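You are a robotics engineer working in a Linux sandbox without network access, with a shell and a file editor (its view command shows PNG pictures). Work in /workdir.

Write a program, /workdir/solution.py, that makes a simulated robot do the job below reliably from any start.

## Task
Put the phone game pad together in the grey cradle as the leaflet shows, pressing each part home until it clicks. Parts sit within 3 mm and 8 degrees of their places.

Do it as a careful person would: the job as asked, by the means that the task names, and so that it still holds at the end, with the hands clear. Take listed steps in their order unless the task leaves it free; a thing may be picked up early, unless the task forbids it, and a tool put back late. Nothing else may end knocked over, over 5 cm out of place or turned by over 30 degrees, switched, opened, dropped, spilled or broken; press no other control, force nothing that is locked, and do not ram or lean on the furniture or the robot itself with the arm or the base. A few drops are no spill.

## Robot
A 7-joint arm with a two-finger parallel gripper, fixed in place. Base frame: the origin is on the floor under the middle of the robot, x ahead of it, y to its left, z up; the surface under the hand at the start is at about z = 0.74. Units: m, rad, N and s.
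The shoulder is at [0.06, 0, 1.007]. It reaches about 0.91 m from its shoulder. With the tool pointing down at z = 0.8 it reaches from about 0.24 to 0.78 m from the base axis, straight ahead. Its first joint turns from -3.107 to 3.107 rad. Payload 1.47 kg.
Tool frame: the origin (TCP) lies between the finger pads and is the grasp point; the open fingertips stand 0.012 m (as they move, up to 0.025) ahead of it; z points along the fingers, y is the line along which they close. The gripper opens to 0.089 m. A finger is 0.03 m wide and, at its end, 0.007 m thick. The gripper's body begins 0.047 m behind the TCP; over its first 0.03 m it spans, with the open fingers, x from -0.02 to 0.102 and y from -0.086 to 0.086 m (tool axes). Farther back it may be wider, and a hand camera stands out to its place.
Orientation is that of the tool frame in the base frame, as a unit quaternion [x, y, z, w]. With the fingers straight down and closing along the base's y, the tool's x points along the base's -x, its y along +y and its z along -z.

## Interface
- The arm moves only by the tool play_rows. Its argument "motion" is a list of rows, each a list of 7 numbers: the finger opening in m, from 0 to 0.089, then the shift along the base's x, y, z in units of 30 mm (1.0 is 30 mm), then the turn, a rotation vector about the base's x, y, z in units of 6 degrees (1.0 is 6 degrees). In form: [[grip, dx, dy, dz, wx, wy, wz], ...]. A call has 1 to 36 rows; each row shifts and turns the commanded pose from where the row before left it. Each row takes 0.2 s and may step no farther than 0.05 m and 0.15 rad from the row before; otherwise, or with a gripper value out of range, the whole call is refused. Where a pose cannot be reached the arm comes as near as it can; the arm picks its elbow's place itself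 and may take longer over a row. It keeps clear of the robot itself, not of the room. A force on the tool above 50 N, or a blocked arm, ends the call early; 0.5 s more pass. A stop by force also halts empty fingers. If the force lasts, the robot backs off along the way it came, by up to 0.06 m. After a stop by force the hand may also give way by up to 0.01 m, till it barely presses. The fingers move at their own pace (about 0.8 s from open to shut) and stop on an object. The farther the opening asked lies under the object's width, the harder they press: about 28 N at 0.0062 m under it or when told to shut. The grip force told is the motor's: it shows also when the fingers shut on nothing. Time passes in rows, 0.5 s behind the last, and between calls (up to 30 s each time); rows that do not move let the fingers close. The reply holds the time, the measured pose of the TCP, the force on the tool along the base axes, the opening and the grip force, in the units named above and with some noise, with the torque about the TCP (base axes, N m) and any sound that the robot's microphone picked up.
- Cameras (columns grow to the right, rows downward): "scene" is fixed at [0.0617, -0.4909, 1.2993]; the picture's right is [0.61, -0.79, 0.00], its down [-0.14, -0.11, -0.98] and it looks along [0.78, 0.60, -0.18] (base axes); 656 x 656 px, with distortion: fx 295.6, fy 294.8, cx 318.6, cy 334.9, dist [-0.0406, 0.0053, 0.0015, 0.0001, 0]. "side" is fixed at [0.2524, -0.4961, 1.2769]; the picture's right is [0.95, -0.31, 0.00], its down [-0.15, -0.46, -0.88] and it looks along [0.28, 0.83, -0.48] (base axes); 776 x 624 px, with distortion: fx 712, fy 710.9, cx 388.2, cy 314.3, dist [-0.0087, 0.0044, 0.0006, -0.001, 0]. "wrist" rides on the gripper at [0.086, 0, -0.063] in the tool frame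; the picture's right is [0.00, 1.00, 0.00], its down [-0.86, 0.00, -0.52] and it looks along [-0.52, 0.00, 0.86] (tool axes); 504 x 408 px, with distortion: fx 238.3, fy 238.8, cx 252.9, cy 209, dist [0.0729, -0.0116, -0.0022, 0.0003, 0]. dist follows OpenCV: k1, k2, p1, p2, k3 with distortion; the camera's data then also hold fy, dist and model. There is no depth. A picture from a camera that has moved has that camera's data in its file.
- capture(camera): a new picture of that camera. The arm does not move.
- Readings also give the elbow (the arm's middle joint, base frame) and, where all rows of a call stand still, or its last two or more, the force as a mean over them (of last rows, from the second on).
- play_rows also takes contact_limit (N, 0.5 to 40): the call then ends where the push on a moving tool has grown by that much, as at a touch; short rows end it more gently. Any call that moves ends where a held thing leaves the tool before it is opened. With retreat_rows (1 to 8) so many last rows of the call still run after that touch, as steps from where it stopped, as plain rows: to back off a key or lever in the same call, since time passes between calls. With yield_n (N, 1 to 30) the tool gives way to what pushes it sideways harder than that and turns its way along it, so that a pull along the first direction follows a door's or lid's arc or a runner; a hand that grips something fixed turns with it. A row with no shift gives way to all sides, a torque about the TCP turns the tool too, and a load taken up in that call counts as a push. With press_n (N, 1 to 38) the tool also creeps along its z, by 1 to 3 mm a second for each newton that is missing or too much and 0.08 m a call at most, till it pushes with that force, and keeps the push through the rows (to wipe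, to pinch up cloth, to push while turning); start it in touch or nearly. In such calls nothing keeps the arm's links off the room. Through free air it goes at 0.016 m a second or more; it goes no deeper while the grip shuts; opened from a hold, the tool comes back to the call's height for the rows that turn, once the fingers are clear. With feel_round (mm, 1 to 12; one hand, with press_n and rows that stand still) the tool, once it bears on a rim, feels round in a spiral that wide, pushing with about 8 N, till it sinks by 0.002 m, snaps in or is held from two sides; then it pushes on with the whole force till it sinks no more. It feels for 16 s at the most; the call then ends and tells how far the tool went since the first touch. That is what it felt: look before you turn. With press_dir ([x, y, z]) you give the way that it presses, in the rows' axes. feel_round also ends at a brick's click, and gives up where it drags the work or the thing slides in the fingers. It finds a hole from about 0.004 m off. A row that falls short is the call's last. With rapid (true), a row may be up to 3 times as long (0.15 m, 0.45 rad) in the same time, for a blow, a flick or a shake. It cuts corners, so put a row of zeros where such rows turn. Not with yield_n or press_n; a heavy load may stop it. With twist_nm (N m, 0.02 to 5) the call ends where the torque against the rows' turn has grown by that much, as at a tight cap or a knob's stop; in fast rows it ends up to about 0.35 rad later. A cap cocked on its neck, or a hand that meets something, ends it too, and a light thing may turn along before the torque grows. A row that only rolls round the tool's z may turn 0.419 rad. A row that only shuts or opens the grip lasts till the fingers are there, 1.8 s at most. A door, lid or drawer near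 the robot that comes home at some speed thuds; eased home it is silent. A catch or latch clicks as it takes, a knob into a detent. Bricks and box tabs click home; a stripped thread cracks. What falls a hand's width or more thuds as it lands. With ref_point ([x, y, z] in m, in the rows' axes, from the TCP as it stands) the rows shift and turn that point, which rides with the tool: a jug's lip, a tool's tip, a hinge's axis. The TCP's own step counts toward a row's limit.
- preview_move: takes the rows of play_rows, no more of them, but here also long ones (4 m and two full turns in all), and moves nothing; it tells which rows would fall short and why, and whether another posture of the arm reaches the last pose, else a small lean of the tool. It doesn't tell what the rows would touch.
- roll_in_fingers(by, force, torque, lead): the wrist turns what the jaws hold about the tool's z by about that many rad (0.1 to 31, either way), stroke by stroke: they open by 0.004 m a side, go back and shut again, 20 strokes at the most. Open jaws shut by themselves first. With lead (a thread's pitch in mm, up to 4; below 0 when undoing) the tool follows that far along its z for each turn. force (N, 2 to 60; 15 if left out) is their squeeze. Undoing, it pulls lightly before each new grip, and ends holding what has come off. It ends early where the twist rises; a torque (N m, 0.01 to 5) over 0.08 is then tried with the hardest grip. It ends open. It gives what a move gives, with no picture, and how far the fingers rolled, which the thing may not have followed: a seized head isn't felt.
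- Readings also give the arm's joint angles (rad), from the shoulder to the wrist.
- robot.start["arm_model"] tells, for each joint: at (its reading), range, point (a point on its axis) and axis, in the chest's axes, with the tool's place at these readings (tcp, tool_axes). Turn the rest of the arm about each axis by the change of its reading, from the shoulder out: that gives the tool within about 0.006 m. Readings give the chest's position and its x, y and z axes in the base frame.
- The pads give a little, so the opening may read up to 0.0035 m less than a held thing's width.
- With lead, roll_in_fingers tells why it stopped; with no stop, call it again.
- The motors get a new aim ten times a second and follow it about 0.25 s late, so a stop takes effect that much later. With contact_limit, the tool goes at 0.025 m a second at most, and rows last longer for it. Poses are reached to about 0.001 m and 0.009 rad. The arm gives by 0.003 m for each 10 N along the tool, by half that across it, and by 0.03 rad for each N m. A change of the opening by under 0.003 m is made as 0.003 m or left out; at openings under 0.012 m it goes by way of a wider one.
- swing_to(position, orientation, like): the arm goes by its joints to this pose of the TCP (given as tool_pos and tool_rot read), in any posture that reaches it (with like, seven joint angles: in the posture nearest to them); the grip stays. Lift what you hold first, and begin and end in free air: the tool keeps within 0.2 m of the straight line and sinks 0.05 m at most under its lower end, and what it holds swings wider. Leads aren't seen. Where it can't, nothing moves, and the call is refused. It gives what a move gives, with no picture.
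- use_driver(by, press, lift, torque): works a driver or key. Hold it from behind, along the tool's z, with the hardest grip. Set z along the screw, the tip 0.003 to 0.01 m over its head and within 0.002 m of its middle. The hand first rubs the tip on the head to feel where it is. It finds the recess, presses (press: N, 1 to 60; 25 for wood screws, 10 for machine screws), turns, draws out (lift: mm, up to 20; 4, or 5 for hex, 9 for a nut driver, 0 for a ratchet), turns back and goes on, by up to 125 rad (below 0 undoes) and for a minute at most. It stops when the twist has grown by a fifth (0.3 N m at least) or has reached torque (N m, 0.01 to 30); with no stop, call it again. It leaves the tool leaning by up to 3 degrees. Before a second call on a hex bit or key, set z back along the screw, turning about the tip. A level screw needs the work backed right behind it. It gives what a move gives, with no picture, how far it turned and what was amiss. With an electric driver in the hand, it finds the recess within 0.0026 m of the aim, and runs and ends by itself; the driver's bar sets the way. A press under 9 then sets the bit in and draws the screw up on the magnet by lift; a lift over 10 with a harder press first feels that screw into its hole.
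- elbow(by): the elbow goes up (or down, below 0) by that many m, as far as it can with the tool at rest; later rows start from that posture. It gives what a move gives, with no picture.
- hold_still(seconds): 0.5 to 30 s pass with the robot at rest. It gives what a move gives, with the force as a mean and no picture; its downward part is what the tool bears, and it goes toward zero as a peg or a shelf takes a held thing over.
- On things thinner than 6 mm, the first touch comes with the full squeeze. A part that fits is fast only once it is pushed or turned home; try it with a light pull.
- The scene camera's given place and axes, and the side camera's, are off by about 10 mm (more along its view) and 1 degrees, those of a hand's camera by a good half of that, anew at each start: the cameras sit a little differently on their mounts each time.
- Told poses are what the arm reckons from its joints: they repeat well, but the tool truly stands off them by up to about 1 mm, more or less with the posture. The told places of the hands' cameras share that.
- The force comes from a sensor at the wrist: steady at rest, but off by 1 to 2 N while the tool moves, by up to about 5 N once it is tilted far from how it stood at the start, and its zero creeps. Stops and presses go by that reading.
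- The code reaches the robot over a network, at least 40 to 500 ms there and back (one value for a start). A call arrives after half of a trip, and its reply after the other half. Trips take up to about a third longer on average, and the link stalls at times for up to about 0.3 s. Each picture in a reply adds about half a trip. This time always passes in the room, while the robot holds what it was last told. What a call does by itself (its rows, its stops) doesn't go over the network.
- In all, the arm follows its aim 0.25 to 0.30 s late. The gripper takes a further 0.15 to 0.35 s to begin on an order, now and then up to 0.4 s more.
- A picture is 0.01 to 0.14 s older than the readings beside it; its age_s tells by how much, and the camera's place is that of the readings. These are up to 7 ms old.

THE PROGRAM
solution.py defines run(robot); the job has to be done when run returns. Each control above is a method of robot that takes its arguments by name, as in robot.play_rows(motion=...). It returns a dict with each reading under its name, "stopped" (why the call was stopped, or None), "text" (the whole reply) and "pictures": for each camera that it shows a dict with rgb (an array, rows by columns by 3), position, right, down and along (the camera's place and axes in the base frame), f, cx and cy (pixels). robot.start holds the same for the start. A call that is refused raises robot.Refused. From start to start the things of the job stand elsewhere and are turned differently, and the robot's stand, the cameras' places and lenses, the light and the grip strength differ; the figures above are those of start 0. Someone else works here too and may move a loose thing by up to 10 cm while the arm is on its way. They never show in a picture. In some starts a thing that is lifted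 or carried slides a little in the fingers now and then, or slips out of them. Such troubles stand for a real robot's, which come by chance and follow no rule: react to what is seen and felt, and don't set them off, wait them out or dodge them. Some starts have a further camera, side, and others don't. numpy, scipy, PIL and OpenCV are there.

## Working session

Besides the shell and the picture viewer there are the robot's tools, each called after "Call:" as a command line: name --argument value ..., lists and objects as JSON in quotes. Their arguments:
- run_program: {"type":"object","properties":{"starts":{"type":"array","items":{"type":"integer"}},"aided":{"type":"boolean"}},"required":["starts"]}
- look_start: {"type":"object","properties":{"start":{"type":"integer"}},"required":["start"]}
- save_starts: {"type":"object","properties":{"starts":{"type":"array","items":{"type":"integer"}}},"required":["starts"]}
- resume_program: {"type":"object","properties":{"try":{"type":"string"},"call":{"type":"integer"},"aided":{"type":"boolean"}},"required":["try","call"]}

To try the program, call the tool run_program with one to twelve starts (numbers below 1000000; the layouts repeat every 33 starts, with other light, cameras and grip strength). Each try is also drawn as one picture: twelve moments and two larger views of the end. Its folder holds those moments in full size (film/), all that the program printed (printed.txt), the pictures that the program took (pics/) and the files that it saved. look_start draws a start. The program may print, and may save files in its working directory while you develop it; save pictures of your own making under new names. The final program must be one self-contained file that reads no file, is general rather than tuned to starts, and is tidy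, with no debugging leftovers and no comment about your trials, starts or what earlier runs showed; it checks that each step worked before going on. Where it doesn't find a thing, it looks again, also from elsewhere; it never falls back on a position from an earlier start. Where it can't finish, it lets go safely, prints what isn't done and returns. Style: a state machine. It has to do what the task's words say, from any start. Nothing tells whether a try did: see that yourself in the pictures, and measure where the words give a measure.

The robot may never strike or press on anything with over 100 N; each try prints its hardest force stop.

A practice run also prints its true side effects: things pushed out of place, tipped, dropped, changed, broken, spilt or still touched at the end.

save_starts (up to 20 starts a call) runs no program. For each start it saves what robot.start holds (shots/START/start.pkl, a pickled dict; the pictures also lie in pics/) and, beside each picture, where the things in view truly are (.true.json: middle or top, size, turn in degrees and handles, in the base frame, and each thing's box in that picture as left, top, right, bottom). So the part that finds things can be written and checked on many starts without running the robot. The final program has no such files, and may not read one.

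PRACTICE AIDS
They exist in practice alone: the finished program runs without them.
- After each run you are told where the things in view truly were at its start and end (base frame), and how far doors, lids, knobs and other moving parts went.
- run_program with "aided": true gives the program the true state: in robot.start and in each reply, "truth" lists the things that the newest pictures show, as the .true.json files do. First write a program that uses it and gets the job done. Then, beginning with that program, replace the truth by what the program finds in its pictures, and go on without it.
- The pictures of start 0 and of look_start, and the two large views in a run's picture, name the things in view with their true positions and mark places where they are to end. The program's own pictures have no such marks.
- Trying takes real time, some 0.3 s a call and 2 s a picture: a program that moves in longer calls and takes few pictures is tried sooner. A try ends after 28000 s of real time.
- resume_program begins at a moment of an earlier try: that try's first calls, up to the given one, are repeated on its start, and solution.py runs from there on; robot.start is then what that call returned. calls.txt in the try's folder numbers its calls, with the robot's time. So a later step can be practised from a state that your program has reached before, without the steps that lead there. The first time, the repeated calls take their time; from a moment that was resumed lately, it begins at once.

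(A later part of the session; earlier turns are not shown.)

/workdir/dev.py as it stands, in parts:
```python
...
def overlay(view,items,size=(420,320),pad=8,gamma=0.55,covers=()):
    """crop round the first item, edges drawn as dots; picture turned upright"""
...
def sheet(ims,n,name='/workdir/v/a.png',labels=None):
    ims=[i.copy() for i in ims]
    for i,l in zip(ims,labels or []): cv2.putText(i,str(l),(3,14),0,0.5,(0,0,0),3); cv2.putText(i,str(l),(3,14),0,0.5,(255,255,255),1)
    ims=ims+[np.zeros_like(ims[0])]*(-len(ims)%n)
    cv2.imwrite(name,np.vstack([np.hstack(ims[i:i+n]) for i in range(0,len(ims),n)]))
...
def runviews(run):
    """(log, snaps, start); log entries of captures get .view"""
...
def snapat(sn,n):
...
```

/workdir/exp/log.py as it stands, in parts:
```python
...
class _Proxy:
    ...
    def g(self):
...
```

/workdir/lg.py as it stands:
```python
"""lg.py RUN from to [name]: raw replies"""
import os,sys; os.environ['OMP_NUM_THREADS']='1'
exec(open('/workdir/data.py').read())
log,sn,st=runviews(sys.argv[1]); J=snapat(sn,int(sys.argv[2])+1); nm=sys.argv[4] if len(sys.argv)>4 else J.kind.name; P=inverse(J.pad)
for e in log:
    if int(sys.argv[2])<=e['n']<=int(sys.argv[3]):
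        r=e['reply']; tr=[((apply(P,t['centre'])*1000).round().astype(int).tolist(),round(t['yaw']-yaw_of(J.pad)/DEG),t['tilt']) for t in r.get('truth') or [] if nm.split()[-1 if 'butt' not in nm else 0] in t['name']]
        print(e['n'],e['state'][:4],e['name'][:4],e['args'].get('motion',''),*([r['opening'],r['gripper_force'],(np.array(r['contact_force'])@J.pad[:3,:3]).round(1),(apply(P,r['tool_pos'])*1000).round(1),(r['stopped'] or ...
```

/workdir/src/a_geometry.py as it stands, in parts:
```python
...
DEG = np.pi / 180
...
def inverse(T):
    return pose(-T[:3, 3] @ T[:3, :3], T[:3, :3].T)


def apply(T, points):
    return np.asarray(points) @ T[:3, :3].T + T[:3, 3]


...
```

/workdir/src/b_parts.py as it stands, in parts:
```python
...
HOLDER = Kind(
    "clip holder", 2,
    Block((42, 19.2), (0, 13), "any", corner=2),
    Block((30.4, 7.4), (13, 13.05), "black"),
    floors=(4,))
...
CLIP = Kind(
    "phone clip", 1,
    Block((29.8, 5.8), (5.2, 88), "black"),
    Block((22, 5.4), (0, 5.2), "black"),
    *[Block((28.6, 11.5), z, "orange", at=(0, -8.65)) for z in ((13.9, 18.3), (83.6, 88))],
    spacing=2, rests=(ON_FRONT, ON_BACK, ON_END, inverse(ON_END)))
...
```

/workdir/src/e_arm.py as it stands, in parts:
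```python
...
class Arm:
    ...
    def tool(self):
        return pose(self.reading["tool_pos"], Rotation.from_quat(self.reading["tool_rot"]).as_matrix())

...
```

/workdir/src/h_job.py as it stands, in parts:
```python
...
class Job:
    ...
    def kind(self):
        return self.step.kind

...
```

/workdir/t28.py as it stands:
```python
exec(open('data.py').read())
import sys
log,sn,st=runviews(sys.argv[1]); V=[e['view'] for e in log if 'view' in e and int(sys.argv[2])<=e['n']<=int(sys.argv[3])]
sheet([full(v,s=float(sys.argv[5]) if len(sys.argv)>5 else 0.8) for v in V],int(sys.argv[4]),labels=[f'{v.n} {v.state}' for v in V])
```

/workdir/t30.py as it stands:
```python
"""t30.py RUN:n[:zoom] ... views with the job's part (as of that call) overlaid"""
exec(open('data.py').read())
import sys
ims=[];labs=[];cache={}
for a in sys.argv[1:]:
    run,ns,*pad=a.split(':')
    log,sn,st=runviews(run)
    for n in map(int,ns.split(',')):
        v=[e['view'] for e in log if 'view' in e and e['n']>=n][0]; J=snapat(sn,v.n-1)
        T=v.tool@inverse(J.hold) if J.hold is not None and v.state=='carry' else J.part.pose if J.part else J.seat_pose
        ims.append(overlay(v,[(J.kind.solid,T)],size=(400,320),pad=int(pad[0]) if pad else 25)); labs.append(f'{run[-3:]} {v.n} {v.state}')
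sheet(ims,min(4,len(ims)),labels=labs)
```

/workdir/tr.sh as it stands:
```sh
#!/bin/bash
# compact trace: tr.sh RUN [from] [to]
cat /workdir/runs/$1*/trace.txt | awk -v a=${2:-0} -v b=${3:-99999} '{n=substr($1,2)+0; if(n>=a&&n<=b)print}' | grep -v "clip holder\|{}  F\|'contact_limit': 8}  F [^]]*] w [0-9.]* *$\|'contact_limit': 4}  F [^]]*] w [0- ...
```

View /workdir/v/a.png

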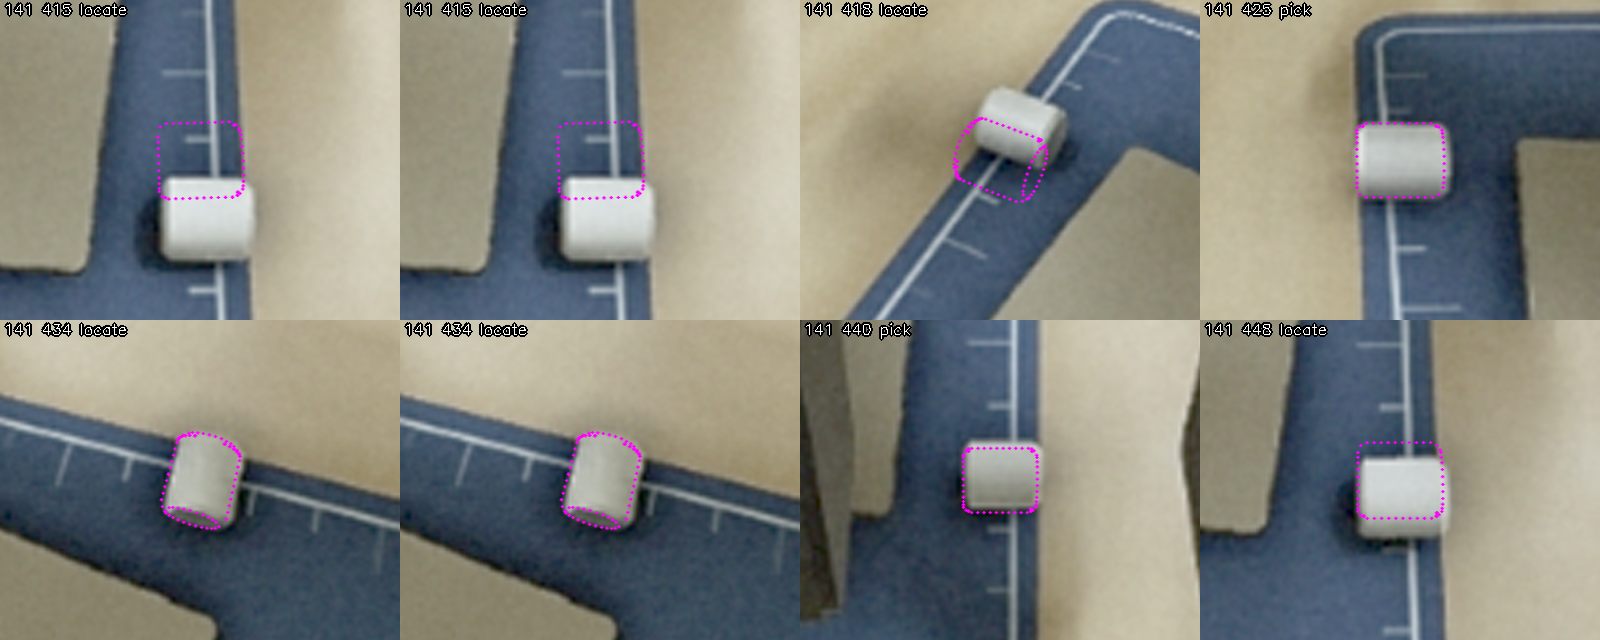

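```bash
cd /workdir && python lg.py 022_start141 393 396; python lg.py 022_start141 408 412;  python lg.py 022_start141 427 430; W=420 ./tr.sh 022_start141 370 392; echo; W=480 ./tr.sh 022_start134 280 420 | grep -A30 "red button" | head -40
```

```text
393 pick play 1 0.0175 0.0 [ 1.1 -0.3 -0.2] [-284.1  -68.4   46.2]   [([-286, -68, 3], 176, 90)]
394 pick play 5 0.0175 0.1 [ 0.6 -0.3 -0.4] [-283.9  -68.4   33.9]   [([-286, -68, 3], 176, 90)]
395 pick play 1 0.0 22.6 [ 1.  -0.9  0.4] [-283.9  -68.7   34.1]   [([-289, -68, 3], 183, 90)]
396 pick play 1 0.018 0.0 [ 0.8 -0.1 -0.4] [-283.6  -68.3   34.1]   [([-289, -68, 3], 180, 90)]
408 pick play 1 0.0175 0.1 [ 0.4 -0.2 -0.2] [-288.3  -68.7   63.3]   [([-289, -68, 3], 180, 90)]
409 pick play 1 0.0175 0.1 [ 0.6 -0.9 -0.7] [-288.3  -68.8   45.7]   [([-289, -68, 3], 180, 90)]
410 pick play 4 0.0175 0.0 [ 0.3 -0.5 -0.6] [-288.2  -69.1   33.8]   [([-289, -68, 3], 180, 90)]
411 pick play 1 0.0 22.7 [ 0.2 -0.7 -0.6] [-288.1  -69.3   33.9]   [([-297, -69, 3], 178, 90)]
412 pick play 1 0.018 0.1 [ 0.1 -0.5 -0.7] [-288.1  -69.3   33.9]   [([-297, -69, 3], 178, 90)]
427 pick play 1 0.0175 0.1 [ 0.4 -0.5 -0.3] [-303.1  -68.9   41.8]   [([-297, -69, 3], 178, 90)]
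428 pick play 4 0.0175 0.0 [ 0.1 -0.9 -0.6] [-303.6  -68.8   29.8]   [([-297, -69, 3], 178, 90)]
429 pick play 1 0.012 27.8 [ 0.3 -0.6 -0.7] [-303.6  -68.9   29.9]   [([-297, -69, 4], 180, 91)]
430 pick play 1 0.02 0.0 [ 0.8 -1.  -0.5] [-303.4  -68.4   30. ]   [([-297, -69, 3], 180, 90)]
 | refine [-285.7 -62.6 5.8] y-3.0 t90.0 1.39 | fit white button [0.02 -0.03 0. ] [0. 0. 0.2] 0.66 | at [-285.7 -62.7 5.1] y-2.7 t90.0 plan BENCH [-150. -245.8 5.1] y180.0 t90.0 w10/18 l12>12 [-7.2 3.3 5.8] cpu7
[372] PICK 12 white button | fit white button [-1. 0.29 -0. ] [-0. -0. -0.2] 0.9 | !! Setback('the fingers did not close on it')
[380] RECOVER 12 white button
[380] LOCATE 12 white button | refine [-285.8 -62.2 5. ] y-7.1 t90.0 1.2 | fit white button [0.06 -0.08 0. ] [0. 0. 0.5] 0.87 | at [-285.8 -62.3 5.1] y-6.6 t90.0 plan BENCH [-90. -174.2 5.1] y0.0 t90.0 w10/18 l-25>-25 [-8.6 6.5 5.8] cpu7
[387] PICK 12 white button | fit white button [0.56 -0.28 0. ] [0. 0. 0.5] 0.89


 | refine [-84.4 -59.1 4.4] y-42.6 t90.0 1.4 | fit red button [0. 0. 0.] [-0. 0. 0.2] 0.73 | at [-84.4 -59.1 4.4] y-42.4 t90.0 plan BENCH [-360. -245.5 4.5] y180.0 t90.0 w9/17 l-45>-45 [15.6 10.2 5.5] cpu6
[284] PICK 8 red button | fit red button [0.01 0.16 -0. ] [0. -0. -0.3] 0.77 | !! Setback('the fingers did not close on it')
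[294] RECOVER 8 red button
[294] LOCATE 8 red button | refine [-84.6 -53.2 4. ] y90.1 t0.1 -0.27 | fit red button [0.03 0.03 0. ] [-0. -0. 0.] 0.34 | !! Setback('it is not where it was expected')
[299] RECOVER 8 red button
[299] SURVEY 8 red button | find phone clip 0.74 [315.8 -14.5 14.7] y73.4 t89.9 | find steering key 0.84 [-192.6 43.6 3.8] y116.8 t0.1 | find thumb cap 0.75 [-328.5 -141.8 -0.3] y90.1 t0.1 | find thumb cap 0.73 [-139.4 -132.6 -0.1] y90.1 t0.1 | find red button 0.58 [-114.9 -52.9 -0.1] y83.4 t0.1 | find orange button 0.79 [-280.2 -25. 3.7] y76.8 t0.1 | find teal button 0.61 [-354.6 14.4 -0.3] y90.1 t0.1 | find white button 0.49 [-106. -173.6 3.9] y96.8 t0.1 | find purple butto
[330] LOCATE 8 red button | refine [-112.2 -47.3 4.6] y-20.6 t90.0 1.54 | fit red button [0.1 0.01 0. ] [-0. 0. 0.4] 0.87 | at [-112.2 -47.2 4.4] y-20.2 t90.0 plan BENCH [362.6 -180. 1.7] y-0.0 t28.0 w9/17 l0>-62 [-3.5 0. 18. ] cpu7
[334] PICK 8 red button | fit red button [0.24 -0.3 0. ] [-0. 0. 0.2] 0.87 | c4 F [0. -0.9 0.8] LIM  | !! Setback('the fingers met something')
[341] RECOVER 8 red button
[341] LOCATE 8 red button | refine [-112.5 -47.5 4.5] y-19.4 t90.0 1.54 | fit red button [0.08 0.03 0. ] [0. -0. -0.4] 0.87 | at [-112.4 -47.5 4.4] y-19.8 t90.0 plan BENCH [-300. -204.5 4.5] y-0.0 t90.0 w9/17 l0>-0 [-5. 1. 5.5] cpu6
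[345] PICK 8 red button | fit red button [0.33 0.07 0. ] [0. -0. -0.3] 0.67
[351] CARRY 8 red button | fit red button [0.31 -0.18 0. ] [-0. 0. 1.3] 0.85 | fit red button [0. -0.12 -0.68] [-0. -0. 0.3] 0.85
[354] SET_DOWN 8 red button | c2 F [-0.1 -0.6 0.2] LIM 
[357] LOCATE 8 red button | refine [-300.2 -204.4 3.7] y-2.0 t90.0 1.65 | fit red button [-0.09 -0.36 -0. ] [-0. 0. 0.7] 0.87 | at [-300.4 -204.7 4.2] y-1.3 t90.0 plan BENCH [362.6 -180. 1.7] y-0.0 t28.0 w9/17 l0>-62 [-3.5 0. 18. ] cpu8
[363] PICK 8 red button | fit red button [0.3 -0.45 0. ] [0. -0. -1.6] 0.89
[369] CARRY 8 red button | fit red button [0.64 -0.12 0. ] [0. -0. 0.] 0.83 | fit red button [0.09 -0.13 0.82] [-0. 0. 0.] 0.59
[373] SET_DOWN 8 red button | c2 F [-0.6 -1.3 0.3] LIM 
[376] LOCATE 8 red button | refine [349.4 -179.8 4.5] y86.8 t89.9 1.63 | fit red button [-0.05 0.12 -0. ] [-0. 0. 0.6] 0.84 | at [349.3 -179.8 4.8] y87.4 t89.9 plan BENCH [362.6 -180. 1.7] y-0.0 t28.0 w9/17 l0>-62 [-3.5 -0. 18. ] cpu7
[380] PICK 8 red button | fit red button [-0.02 0.49 -0. ] [-0. 0. 1.2] 0.88
[387] CARRY 8 red button | fit red button [0.76 -0.19 0. ] [0. -0. 0.] 0.9 | fit red button [0.1 -0.15 1. ] [-0. 0. 0.1] 0.91
[392] SET_DOWN 8 red button | c2 F [-0.5 -1.1 1.3] LIM 
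[395] LOCATE 8 red button | refine [364.5 -180.4 0.3] y90.1 t0.1 1.72 | fit red button [-0.01 0.06 -0. ] [0. 0. 0.] 0.91 | at [364.5 -180.3 0.4] y90.1 t0.1 plan home w9/17 l0>0 [-0. -0. 6.] cpu6
[400] PICK 8 red button | fit red button [0.19 -0.04 0. ] [0. -0. -0.] 0.93
[406] CARRY 8 red button | fit red button [-0.08 -0.11 -0. ] [-0. 0. -0.] 0.84 | fit red button [-0.01 -0.1 0.44] [0. -0. -0.] 0.84 | fit cradle [0.2 -0.07 0. ] [0. -0. -0.] 0.87 | fit cover [0.05 -0.34 0. ] [-0. 0. 0.] 0.79
[409] SEAT 8 red button | c2 [-0.5 0.6 -0.2] F [-0.4 -0.5 1. ] LIM  | p5 [-0.5 1.1 -0.7] F [-0.5 -0.3 4.3] | p10 [-0.9 1.9 -0.6] F [-0.2 -0.4 8.2] | p16 [-1.1 2.1 -0.7] F [0.6 -2.2 14.8] | p24 [-1.3 2. -0.8] F [-0. -1.7 22.5] | p1 [-0.1 -2.5 -0.3] F [-0.9 1.5 2.2] 
[418] INSPECT 8 red button
```

```bash
cd /workdir && grep -h " pad \[" runs/022_start1*/trace.txt; W=420 ./tr.sh 022_start132 385 470 | cut -c1-330;  python t30.py 022_start132:428,430,434,436,462,464,470,472:40
```

```text
[34 t84]   pad [0.5499 0.3199 0.7403] -90.2 mount [-0.4  2.4  2.2]
[34 t88]   pad [0.55   0.1203 0.7404] -90.11 mount [-2.5  0.9 -2.3]
[36 t86]   pad [0.5995 0.2206 0.7406] -90.04 mount [-3.1 -0.4  1.4]
[32 t87]   pad [0.6001 0.1699 0.7394] -89.9 mount [1.6 0.4 1.5]
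[31 t82]   pad [0.5507 0.3202 0.7417] -89.92 mount [ 6.8  3.8 -9.6]
[38 t96]   pad [0.5499 0.1702 0.7401] -90.08 mount [-5.9 -2.7 -5. ]
[40 t96]   pad [ 0.6514 -0.2688  0.741 ] -134.69 mount [ 5.7  4.7 -9.3]
[38 t96]   pad [0.5162 0.403  0.7406] -44.89 mount [-0.1 -1.5  0.5]

[385] ADVANCE 10 orange button
[385] LOCATE 11 teal button | refine [-81.7 60.9 0.5] y90.2 t0.0 1.38 | fit teal button [-0. 0.06 0. ] [0. 0. -0.] 0.61 | at [-81.7 61. 0. ] y90.2 t0.0 plan home w10/18 l0>0 [-5. 0. 5.9] cpu4
[391] PICK 11 teal button | fit teal button [-0.17 -0.59 0. ] [0. -0. -0.] 0.79
[398] CARRY 11 teal button | !! Setback('stopped in row 8: the held thing left the tool; the commanded pose is now the measured one')
[399] RECOVER 11 teal button
[399] SURVEY 11 teal button | find phone clip 0.7 [187.5 -22.1 18.3] y-76.5 t90.0 | find thumb cap 0.77 [-163.8 -145.8 0.1] y90.2 t0.0 | find thumb cap 0.58 [-322.3 62.2 0.1] y103.5 t0.0 | find teal button 0.24 [-33.1 45.2 9.1] y90.2 t90.0 | find white button 0.32 [60.7 -161. 0. ] y96.9 t0.0 | find purple button 0.72 [-266.7 -14
[423] LOCATE 11 teal button | examine [-25.8 40.2 9.8] y90.2 t90.7 0.57 | examine [-20.4 44.1 15.2] y88.8 t103.4 0.59 | !! Setback('there is no way to take it')
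[432] RECOVER 11 teal button
[432] LOCATE 11 teal button | examine [-21.1 42.2 12.2] y86.9 t105.8 0.6 | !! Setback('there is no way to take it')
[436] RECOVER 11 teal button
[436] LOCATE 11 teal button | examine [-25.7 38.9 8.6] y93.0 t90.4 0.73 | !! Setback('there is no way to take it')
[440] RECOVER 11 teal button
[440] LOCATE 11 teal button | examine [-25.5 41.7 9.3] y92.2 t93.5 0.55 | !! Setback('there is no way to take it')
[445] RECOVER 11 teal button
[445] LOCATE 11 teal button | examine [-18. 43.3 9. ] y98.4 t77.7 0.71 | examine [-18.3 42.8 10. ] y97.4 t79.7 0.67 | !! Setback('there is no way to take it')
[455] RECOVER 11 teal button
[455] LOCATE 11 teal button | examine [-20.4 43.4 12. ] y95.3 t83.2 0.71 | at [-20.4 43.4 12. ] y95.3 t83.2 plan BENCH [-120. -215.8 5.1] y-90.0 t90.0 w10/18 l12>-37 [5.7 -5.3 5.8] cpu6
[460] PICK 11 teal button | fit teal button [0.32 0.51 -0. ] [0. 0. 1.4] 0.62 | c4 F [-0.1 -0.5 2.6] LIM  | !! Setback('the fingers met something')
[466] RECOVER 11 teal button
[466] LOCATE 11 teal button
```

View /workdir/v/a.png

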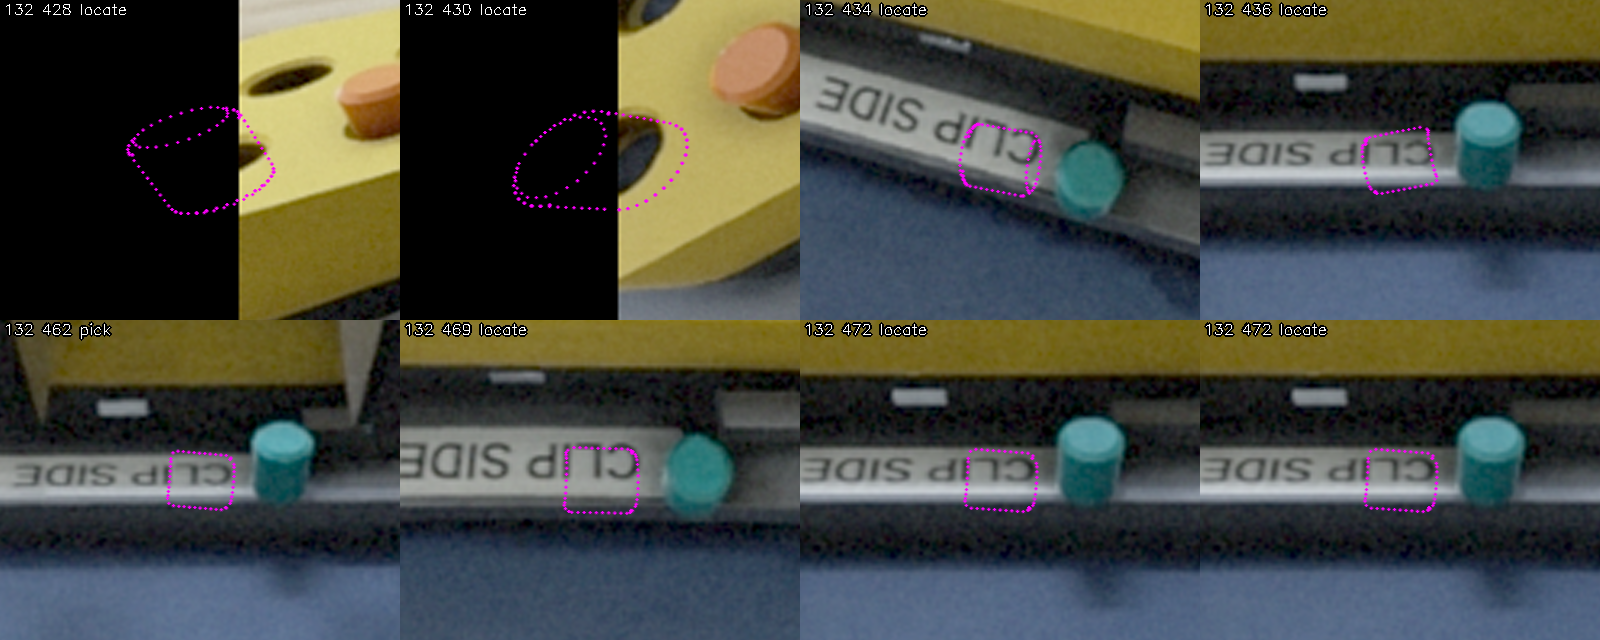

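```bash
cd /workdir && export OMP_NUM_THREADS=1; cat > t37.py <<'E'
"""all slips in the logs"""
exec(open('data.py').read())
import glob,os
for d in sorted(glob.glob('runs/02[0-9]_*')+glob.glob('runs/01[5-9]_*')):
    if not os.path.exists(d+'/log.pkl') or os.path.getsize(d+'/log.pkl')>3e8: continue
    if len(sys.argv)>1 and not any(a in d for a in sys.argv[1:]): continue
    try: log,sn,st=pickle.load(open(d+'/log.pkl','rb'))
    except Exception as e: continue
    out=[]
    for i,e in enumerate(log):
        r=e['reply']
        if 'left the tool' in (r.get('stopped') or ''):
            J=snapat(sn,e['n']-1); P=inverse(J.pad); nm=J.kind.name
            k=max(j for j in range(i) if log[j]['state']=='pick' and 'tool_pos' in log[j]['reply'])
            later=[x for x in log[i:i+3] if x['reply'].get('truth')]
            tr=[((apply(P,t['centre'])*1000).round().astype(int).tolist(),t['tilt']) for t in (later[-1]['reply']['truth'] if later else []) if nm.split()[-1 if 'butt' not in nm else 0] in t['name']]
            out.append(f"{e['n']} {e['state']} {nm} from {(apply(P,log[k]['reply']['tool_pos'])*1000).round().astype(int)} +{r['t']-log[k]['reply']['t']:.1f}s at {(apply(P,r['tool_pos'])*1000).round().astype(int)} w{r['opening']} {r.get('heard','')} -> {tr}")
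    print(d[5:],len(log),'steps',log[-1]['step'],*out,sep='\n    ' if out else ' ')
E
sed -i 's/^import glob,os/import glob,os,sys/' t37.py; python t37.py 2>&1 | tail -80
```

```text
015_start29 96 steps 1
015_start3 127 steps 1
016_start3 17 steps 1
017_start29 477 steps 17
017_start3 146 steps 2
018_start33 197 steps 3
018_start34 564 steps 16
018_start35 184 steps 3
018_start40 228 steps 3
018_start41 474 steps 11
018_start43 471 steps 17
018_start52 537 steps 16
018_start56 202 steps 3
020_start67 561 steps 15
020_start68 119 steps 0
020_start70 635 steps 15
020_start71 328 steps 7
020_start72 537 steps 13
020_start73 658 steps 15
020_start75 458 steps 12
020_start82 523 steps 17
020_start87 217 steps 4
020_start97 681 steps 14
021_start100 528 steps 17
021_start103 149 steps 0
021_start104 547 steps 17
021_start107 259 steps 0
021_start108 291 steps 3
021_start130 297 steps 4
021_start68
    1702
    steps
    8
    296 carry red button from [-90 -62  32] +3.5s at [-179 -122   69] w0.0  -> [([-185, -123, 5], 90)]
    353 carry red button from [-330 -209   29] +6.5s at [-329 -209   66] w0.0  -> [([-338, -252, 5], 90)]
    1004 carry red button from [-324 -210   31] +2.9s at [-299 -200   69] w0.0  -> [([-326, -187, 5], 0)]
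    1051 carry red button from [-326 -187   31] +2.8s at [-2  6 90] w0.0  -> [([-85, -170, 5], 90)]
    1699 pick red button from [-324 -213   30] +1.3s at [-324 -213   30] w0.0  -> [([-341, -158, 5], 90)]
021_start99
    543
    steps
    15
    263 carry cover from [270 145  34] +1.7s at [162  88  69] w0.0137  -> [([245, 130, 12], 0)]
022_start132
    488
    steps
    11
    399 carry teal button from [-81  66  31] +2.1s at [-11  42  85] w0.0  -> [([-29, 45, 18], 0)]
022_start134 602 steps 17
022_start136 544 steps 17
022_start139 584 steps 17
022_start141 492 steps 12
022_start147
    536
    steps
    17
    271 carry cover from [126 157  33] +2.1s at [60 75 73] w0.0051  -> [([108, 133, 13], 0)]
022_start153
    424
    steps
    5
    291 seat stick module from [154  13  34] +18.4s at [-20 -11  90] w0.0176  -> [([-21, -10, 36], 0), ([-41, 57, 7], 0)]
022_start154
    831
    steps
    16
    197 carry board from [-182  148   39] +1.5s at [-161  128   67] w0.0  -> [([-187, 142, 13], 0)]
```

```bash
cd /workdir && grep -n "clip holder" runs/022_start154/trace.txt | cut -c1-120 | awk '$NF>0.3' | head -30; W=460 ./tr.sh 022_start154 590 831 | cut -c1-400 | head -48
```

```text
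12:[62 t140]     fit ['clip holder'] [2.93 0.09 0.  ] [ 0.  -0.  -4.7] 0.84
13:[62 t140]     fit ['clip holder'] [-1.05 -0.25  0.  ] [ 0.  -0.  -4.7] 0.84
14:[62 t140]     fit ['clip holder'] [ 0.69 -0.85  0.  ] [ 0.  -0.  -4.5] 0.72
521:[597 t1351]     fit ['clip holder'] [-0.44  1.22 -0.  ] [-0.   0.   0.1] 0.74
533:[606 t1379]     fit ['clip holder'] [ 1.12 -1.74  0.  ] [ 0.  -0.  -0.4] 0.42
594:[681 t1543]     fit ['clip holder'] [ 0.4  -1.25  0.  ] [-0.   0.   0.2] 0.42

[593] CARRY 16 phone clip | fit phone clip [-0.6 -0.41 0. ] [0. -0. -1.2] 0.26 | fit phone clip [-0.58 -0.02 -0.23] [-0.4 -0. 0.1] 0.26
[597] STAND_UP 16 phone clip | c2 [0.1 0.9 16.1] F [1.3 1.3 1.3] LIM  | p5 [-0.3 0.5 15.5] F [1.4 1.1 3.4] | p10feel2.5} [4. -0.7 12.1] F [-0.2 3.9 6.7] | p1 [4.3 -2.4 12.9] F [1.2 1.2 0.5] | !! Setback('it did not go in')
[603] RECOVER 16 phone clip
[603] CARRY 16 phone clip | fit phone clip [0.29 0.75 -0. ] [-0. 0. 0.5] 0.39 | fit phone clip [0.32 0.15 -0.13] [0.4 0.2 0.1] 0.47
[606] STAND_UP 16 phone clip | c2 [-0.2 0.2 12.6] F [1.4 1.3 1. ] LIM  | p5 [-0. 0.4 12.4] F [0.4 -0.2 5.3] | p10feel2.5} [-6.1 0.5 5. ] F [1.2 0.9 2.3] stopped in row 5: it sank and bears again, or is held from two sides;  | p1 [-5.3 1.1 6.2] F [1.3 1.3 0.6] | !! Setback('it did not go in')
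[612] RECOVER 16 phone clip
[612] CARRY 16 phone clip | fit phone clip [-0.91 0.84 -0. ] [-0. 0. 0.2] 0.61 | fit phone clip [0.02 0.08 1.49] [-0.2 -0.2 -0.6] 0.4
[616] SET_DOWN 16 phone clip | c2 F [0.1 -0.1 0.6] LIM 
[619] LOCATE 16 phone clip | examine [275.5 -65.1 44.2] y-132.0 t87.4 0.39 | examine [281.6 -67.3 35.8] y-133.5 t85.7 0.46 | at [281.6 -67.3 35.8] y-133.5 t85.7 plan HOLDER [282.1 -28.3 4. ] y-179.8 t0.0 w30/57 l-57>28 [-0.1 4. 32.1] cpu5
[629] PICK 16 phone clip | fit phone clip [-0.51 0.25 -0. ] [-0. 0. 0.4] 0.21 | !! Setback('the fingers did not close on it')
[637] RECOVER 16 phone clip
[637] LOCATE 16 phone clip | examine [276. -67.3 25. ] y-135.0 t82.4 0.39 | at [276. -67.3 25. ] y-135.0 t82.4 plan HOLDER [282.1 -28.3 4. ] y-179.8 t0.0 w30/47 l-57>25 [-0.1 7.6 16. ] cpu3
[642] PICK 16 phone clip | fit phone clip [-0.54 -0.13 -0. ] [-0. 0. 0.7] 0.48 | !! Setback('the fingers did not close on it')
[651] RECOVER 16 phone clip
[651] LOCATE 16 phone clip | refine [276.2 -66.6 18.8] y-131.0 t90.0 1.61 | fit phone clip [-0.09 -0.09 0. ] [-0. 0. 0.] 0.78 | at [276.1 -66.7 18.5] y-131.0 t90.0 plan HOLDER [282.1 -28.3 4. ] y-179.8 t0.0 w30/47 l-62>28 [-0. 11.9 23. ] cpu11
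[656] PICK 16 phone clip | !! Setback('the arm fell short')
[662] RECOVER 16 phone clip
[662] LOCATE 16 phone clip | refine [276.5 -66.3 18.9] y-131.0 t90.0 1.67 | fit phone clip [-0.09 -0.2 0. ] [-0. 0. 0.] 0.86 | at [276.4 -66.5 18.5] y-131.0 t90.0 plan HOLDER [282.1 -28.3 4. ] y-179.8 t0.0 w30/57 l-62>28 [0. 11.2 13.1] cpu10
[668] PICK 16 phone clip | fit phone clip [-0.19 -0.03 -0. ] [0. -0. -1.] 0.68
[677] CARRY 16 phone clip | fit phone clip [-1.04 -0.11 -0. ] [0. -0. -0.8] 0.35 | fit phone clip [-0.66 -0.01 -0.41] [1.6 0. -0.1] 0.31
[681] STAND_UP 16 phone clip | c2 [0.4 -0. 13.1] F [1.1 1.5 1.3] LIM  | p5 [0.7 0.6 12.6] F [0.1 1.3 4.2] | p10feel2.5} [-3.2 0.3 4.6] F [1.1 1.5 2.1] stopped in row 5: it sank and bears again, or is held from two sides;  | p1 [-2.7 1.1 6. ] F [0.9 1. 0.8] 
[688] LOCATE 16 phone clip | examine [283.4 -34. 6.9] y179.4 t7.0 0.24 | !! Setback('it is not where it was expected')
[694] RECOVER 16 phone clip
[694] SURVEY 16 phone clip | find phone clip 0.61 [283.8 -30. 18.4] y-155.1 t90.0
[723] LOCATE 16 phone clip | refine [282.5 -31.1 18.2] y-156.2 t90.0 1.36 | fit phone clip [-0.01 -0.01 -0. ] [0. -0. -0.] 0.78 | at [282.4 -31.1 18.4] y-156.2 t90.0 plan BENCH [256. -240. 14.4] y90.0 t90.0 w30/38 l0>-0 [-0. -6.2 45. ] cpu18
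[730] PICK 16 phone clip | fit phone clip [-0.08 -0.16 0. ] [-0. 0. 0.2] 0.84
[739] CARRY 16 phone clip | fit phone clip [0.18 -0.01 0. ] [-0. 0. 0.1] 0.77 | fit phone clip [0.1 -0.05 -0.27] [-0. -0.3 0.1] 0.78
[744] SET_DOWN 16 phone clip | c2 F [1.5 0.1 1.5] LIM 
[747] LOCATE 16 phone clip | refine [255.9 -240.2 14.3] y90.2 t90.0 1.65 | fit phone clip [-0.01 0.06 -0. ] [-0. 0. 0.] 0.8 | at [255.9 -240.2 14.5] y90.2 t90.0 plan HOLDER [282.1 -28.3 4. ] y-179.8 t0.0 w30/38 l-57>33 [-0. 4.3 31.8] cpu10
[752] PICK 16 phone clip | fit phone clip [0.45 0.32 -0. ] [0. -0. -0.1] 0.66
[761] CARRY 16 phone clip | fit phone clip [-0.01 0.28 -0. ] [0. -0. -0.] 0.86 | fit phone clip [-0.01 0.02 -0.06] [1.1 0. 0.1] 0.85
[766] STAND_UP 16 phone clip | c2 [0.5 -0.1 0.1] F [2.2 1.1 1.2] LIM  | p5 [0.6 -0.1 0. ] F [1.4 -0.1 4.2] | p1 [0.6 -0.5 0.3] F [2.1 1. 0.8] | !! Setback('it has not got to its seat')
[772] RECOVER 16 phone clip
[772] LOCATE 16 phone clip | examine [291.4 -30.5 5.2] y-177.3 t1.4 0.29 | !! Setback('it is not where it was expected')
[778] RECOVER 16 phone clip
[778] SURVEY 16 phone clip | find phone clip 0.75 [283.7 -14.9 14.4] y-175.1 t90.0
[805] LOCATE 16 phone clip | refine [281.8 -15.3 18.9] y-176.2 t90.0 1.32 | fit phone clip [0.08 0.01 0. ] [-0. 0. 0.] 0.59 | at [281.9 -15.3 18.4] y-176.2 t90.0 plan BENCH [256. -240. 14.4] y90.0 t90.0 w30/38 l0>-0 [0. -6.2 38.4] cpu15
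[812] PICK 16 phone clip | fit phone clip [0.37 0.88 -0. ] [0. -0. -0.6] 0.82
[822] CARRY 16 phone clip | fit phone clip [0.32 -0.38 0. ] [0. -0. -0.4] 0.6 | fit phone clip [-0.04 -0. -0.25] [0. 0.3 0.2] 0.86
[827] SET_DOWN 16 phone clip | c2 F [1.9 -0.4 1.3] LIM  | !! Setback('it has not got to its seat')
[830] RECOVER 16 phone clip
[830] FINISH 16 phone clip
```

```bash
cd /workdir && W=460 ./tr.sh 022_start154 580 596 | cut -c1-400; python t28.py 022_start154 596 780 5 0.62
```

```text
 | refine [263.7 -69.4 19.7] y-148.7 t90.0 1.51 | fit phone clip [0.01 -0.06 0. ] [-0. 0. 0.] 0.79 | at [263.7 -69.5 19.6] y-148.7 t90.0 plan HOLDER [282.1 -28.3 4. ] y-179.8 t0.0 w30/57 l-57>33 [-0. 9.2 15.2] cpu10
[584] PICK 16 phone clip | fit phone clip [-0.59 0.27 -0. ] [0. -0. -0.1] 0.9
[593] CARRY 16 phone clip
```

View /workdir/v/a.png

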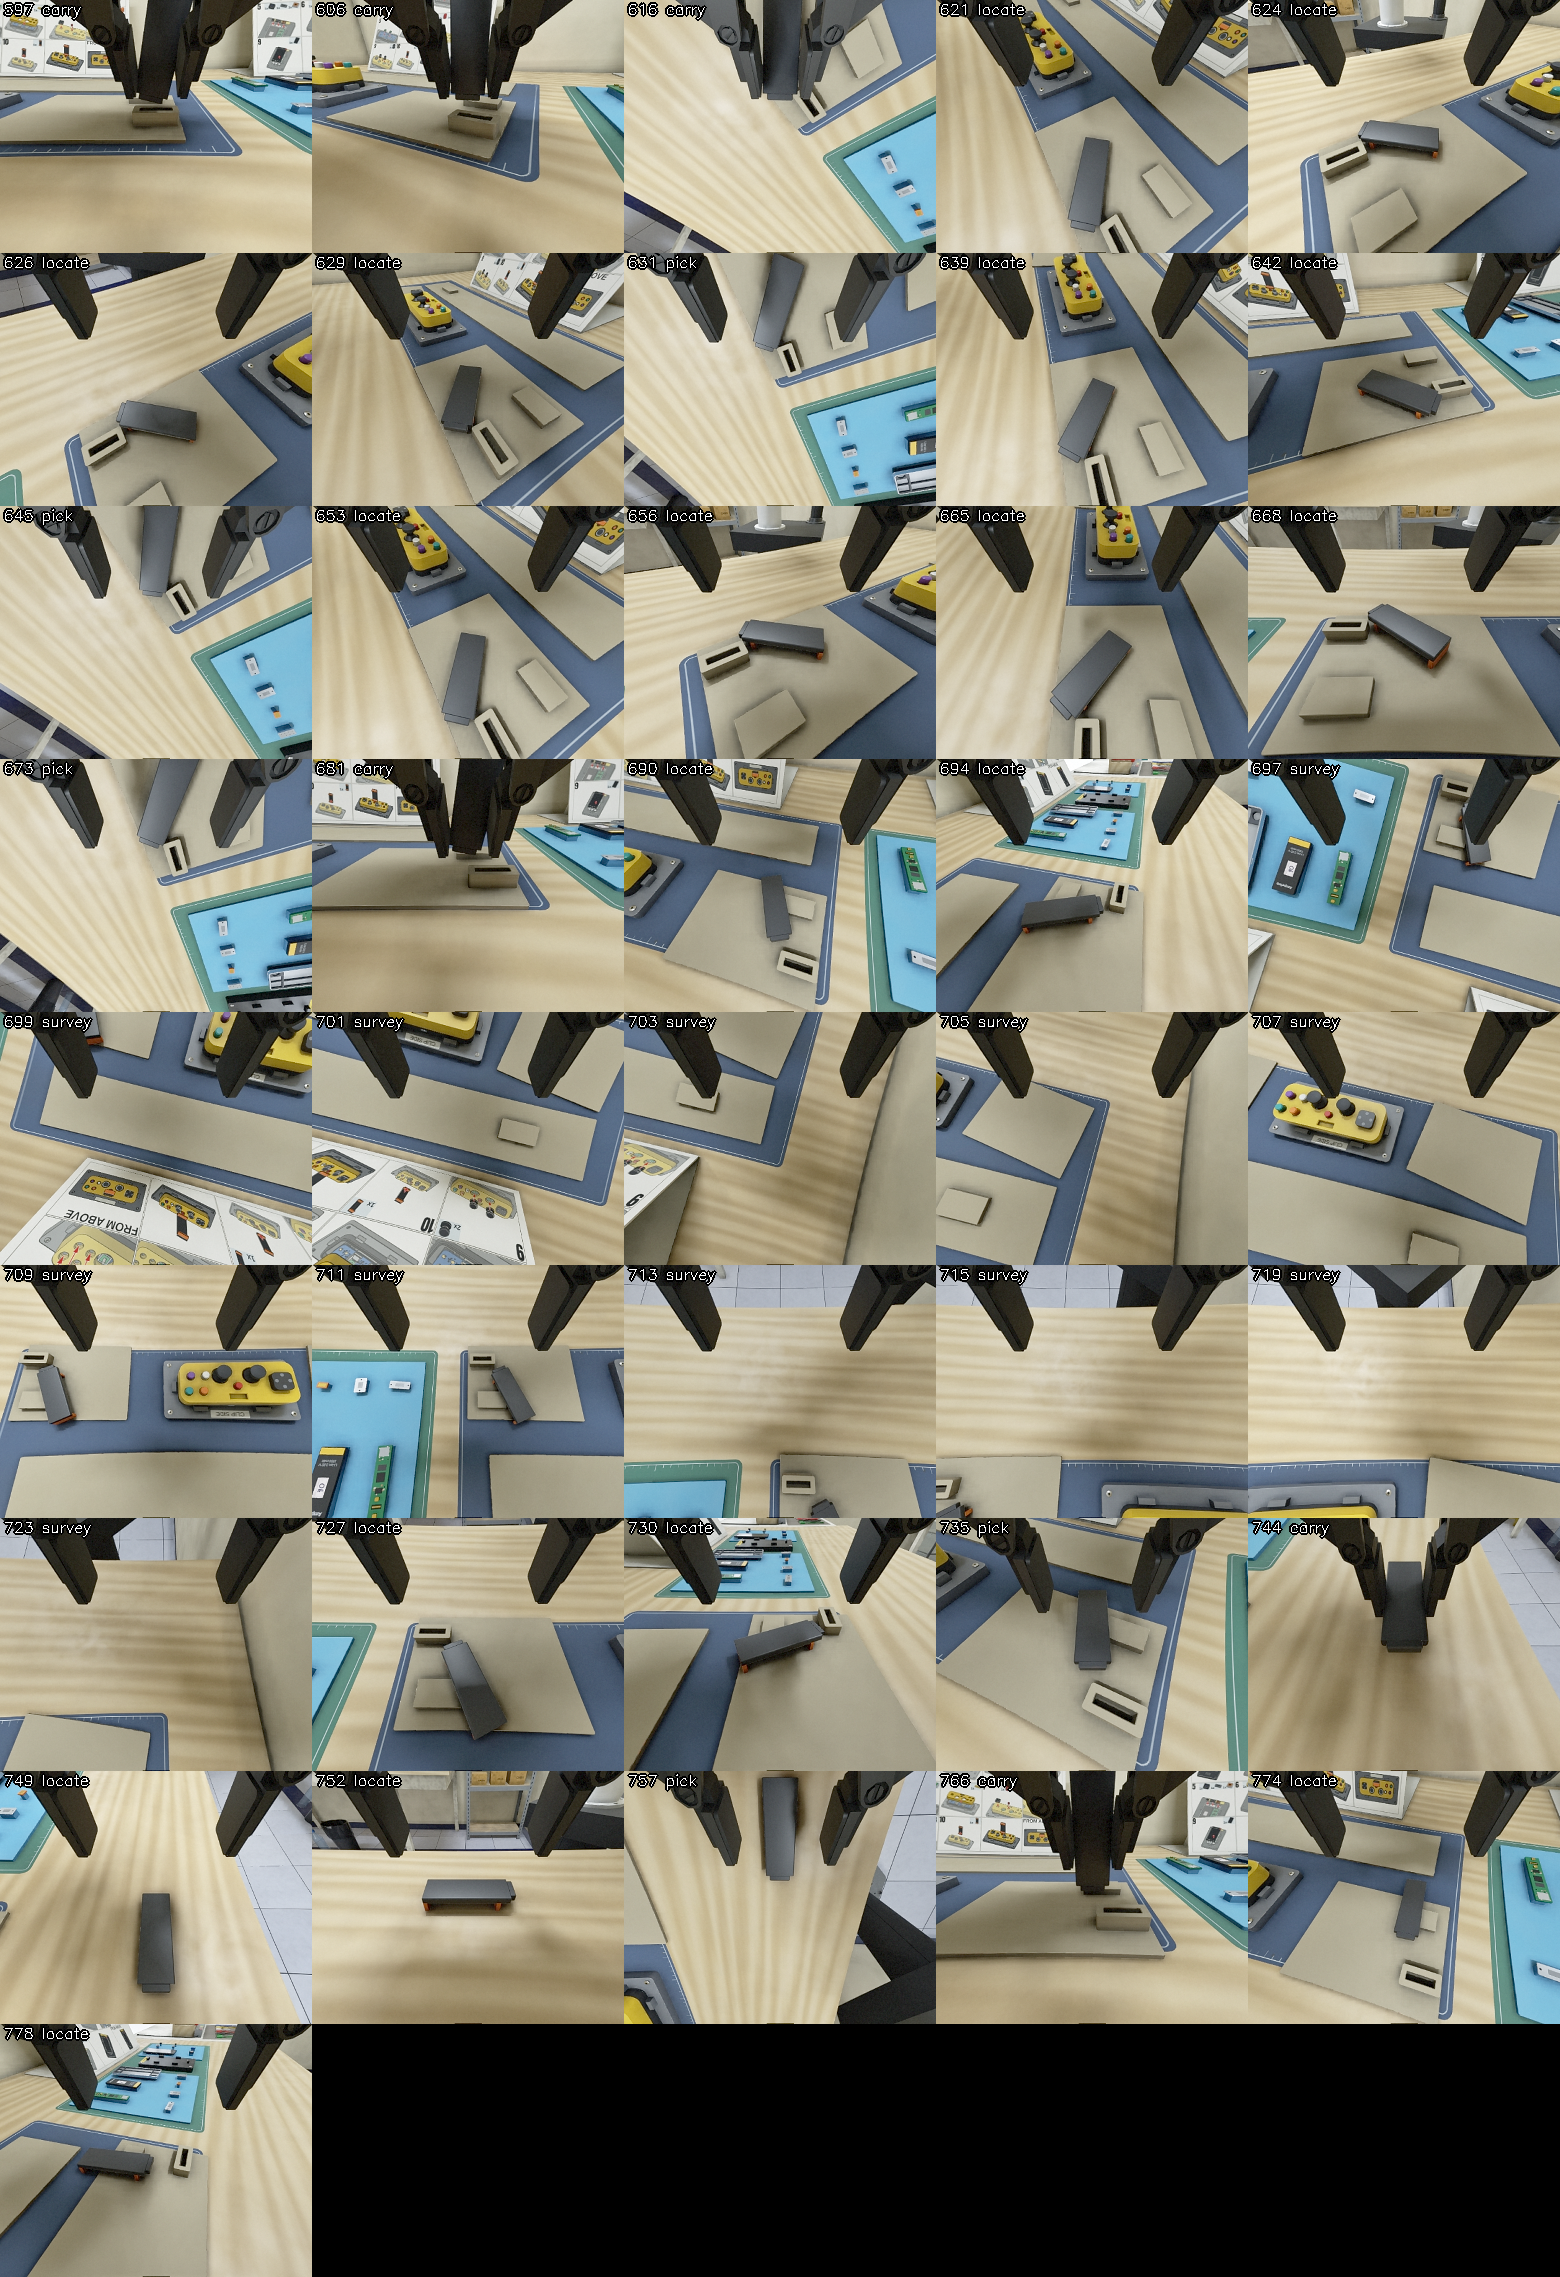

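```bash
cd /workdir && export OMP_NUM_THREADS=1; cat > t38.py <<'E'
exec(open('data.py').read())
import sys
ims=[];labs=[]
for a in sys.argv[1:]:
    run,ns=a.split(':'); log,sn,st=runviews(run)
    for n in ns.split(','):
        if n=='h': n=[x[0] for x in sn if x[1]=='stand_up'][0]
        n=int(n); v=[e['view'] for e in log if 'view' in e and e['n']>=n][0]; J=snapat(sn,v.n)
        T=v.tool@inverse(J.hold); g=J.plan.grasp
        print(run,n,'askew',g.askew/DEG,'holder',(inverse(J.pad)@J.plan.goal)[:3,3].round(4))
        ims.append(overlay(v,[(CLIP.solid,T),(HOLDER.solid,J.socket)],size=(390,620),pad=45,gamma=0.45)); labs.append(f'{run[-3:]} {v.n}')
sheet(ims,4,labels=labs)
E
python t38.py 022_start154:597,606,681 022_start136:h; for s in 139 147 134; do grep -A22 "LOCATE 16" runs/022_start$s/trace.txt | grep "plan\|fit\|STAND\|contact_limit': 2\|feel" | cut -c1-150 | head -14; echo; done
```

```text
022_start154 597 askew 22.0 holder [ 0.2821 -0.0283  0.004 ]
022_start154 606 askew 22.0 holder [ 0.2821 -0.0283  0.004 ]
022_start154 681 askew 22.0 holder [ 0.2821 -0.0283  0.004 ]
022_start136 514 askew 0.0 holder [ 0.2561 -0.0475  0.0041]
[522 t1080]     fit ['phone clip'] [ 0.06 -0.41 -0.  ] [-0. -0.  0.] 0.56
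[522 t1080]   at [116.2 -28.   14.4] y-175.6 t90.0 plan BENCH [-284.  -210.    14.4] y90.0 t90.0 w30/38 l0>0 [-0.  -2.7 18.4] cpu14
[525 t1096]     fit ['phone clip'] [0.27 0.1  0.  ] [-0.  -0.   0.1] 0.52
[533 t1107]     fit ['phone clip'] [ 0.22 -0.08  0.  ] [-0.  -0.   0.2] 0.83
[533 t1107]     fit ['phone clip'] [ 0.22 -0.1   0.76] [-0.  -0.9  0.2] 0.86
[534 t1110]     {'contact_limit': 2}  F [ 0.4 -0.2  0.9] w 0.03 stopped in row 10: lim was asked; the commanded pose now lies on the r 
[541 t1120]     fit ['phone clip'] [-0.02  0.07 -0.  ] [ 0.  0. -0.] 0.7
[541 t1120]   at [-284.  -210.7   14.2] y90.2 t90.0 plan HOLDER [282.3 -28.3   4.1] y0.3 t0.0 w30/47 l-57>33 [-0.   4.3 31.8] cpu11
[545 t1138]     fit ['phone clip'] [-0.05  1.03  0.  ] [ 0.  0. -0.] 0.66
[554 t1154]     fit ['phone clip'] [-0.07  0.71  0.  ] [-0.  -0.   1.6] 0.87
[554 t1154]     fit ['phone clip'] [ 0.31 -0.02  0.45] [2.7 0.  0.4] 0.75
[554 t1154]     fit ['clip holder'] [ 0.33 -0.02  0.  ] [-0.  -0.   0.3] 0.93
[554 t1154] STAND_UP 16 phone clip
[556 t1156]     {'contact_limit': 2} [-0.  -0.5 12. ] F [ 0.6 -0.8 -0.4] w 0.03 stopped in row 6: lim was asked; the commanded pose now lies on the ro

[514 t1221]     fit ['phone clip'] [ 0.12  0.16 -0.  ] [ 0.  -0.  -0.1] 0.78
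[514 t1221]   at [ 156.8 -160.    14.5] y-138.2 t90.0 plan home w30/38 l-57>33 [ 0.   4.3 15.2] cpu10
[519 t1241]     fit ['phone clip'] [-0.17  0.43 -0.  ] [-0.   0.   0.1] 1.0
[527 t1257]     fit ['phone clip'] [-0.18  0.01 -0.  ] [ 0.  -0.  -1.8] 0.53
[527 t1257]     fit ['phone clip'] [-0.42 -0.04  0.52] [0.7 0.  0.1] 0.63
[527 t1257]     fit ['cradle'] [ 0.16  0.3  -0.  ] [-0.  0.  0.] 0.7
[527 t1257]     fit ['cover'] [ 0.47 -0.47  0.  ] [ 0.  -0.  -0.1] 0.86
[529 t1262]     {'contact_limit': 2} [ 0.2 -0.4  3.6] F [-0.6 -1.1  0.4] w 0.03 stopped in row 11: lim was asked; the commanded pose now lies on the r

[583 t1254]     fit ['phone clip'] [-0.1  0.1 -0. ] [-0.   0.   0.1] 0.7
[583 t1254]   at [316.1 -16.7  14.7] y74.8 t89.9 plan home w30/38 l-57>33 [-0.   8.5 31.8] cpu11
[586 t1270]     fit ['phone clip'] [-0.14 -0.34 -0.  ] [-0.  0.  0.] 0.69
[593 t1282]     fit ['phone clip'] [ 0.02 -0.07  0.  ] [-0.   0.   0.5] 0.91
[593 t1282]     fit ['phone clip'] [-0.21  0.03 -0.82] [-0.9  0.  -0.2] 0.79
[593 t1282]     fit ['cradle'] [0.24 0.22 0.  ] [-0.   0.   0.1] 0.72
[593 t1282]     fit ['cover'] [-0.41 -0.34 -0.  ] [-0.   0.   0.3] 0.82
[595 t1287]     {'contact_limit': 2} [ 0.7 -0.2  1.4] F [-0.2 -1.1  0.6] w 0.03 stopped in row 12: lim was asked; the commanded pose now lies on the r
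```

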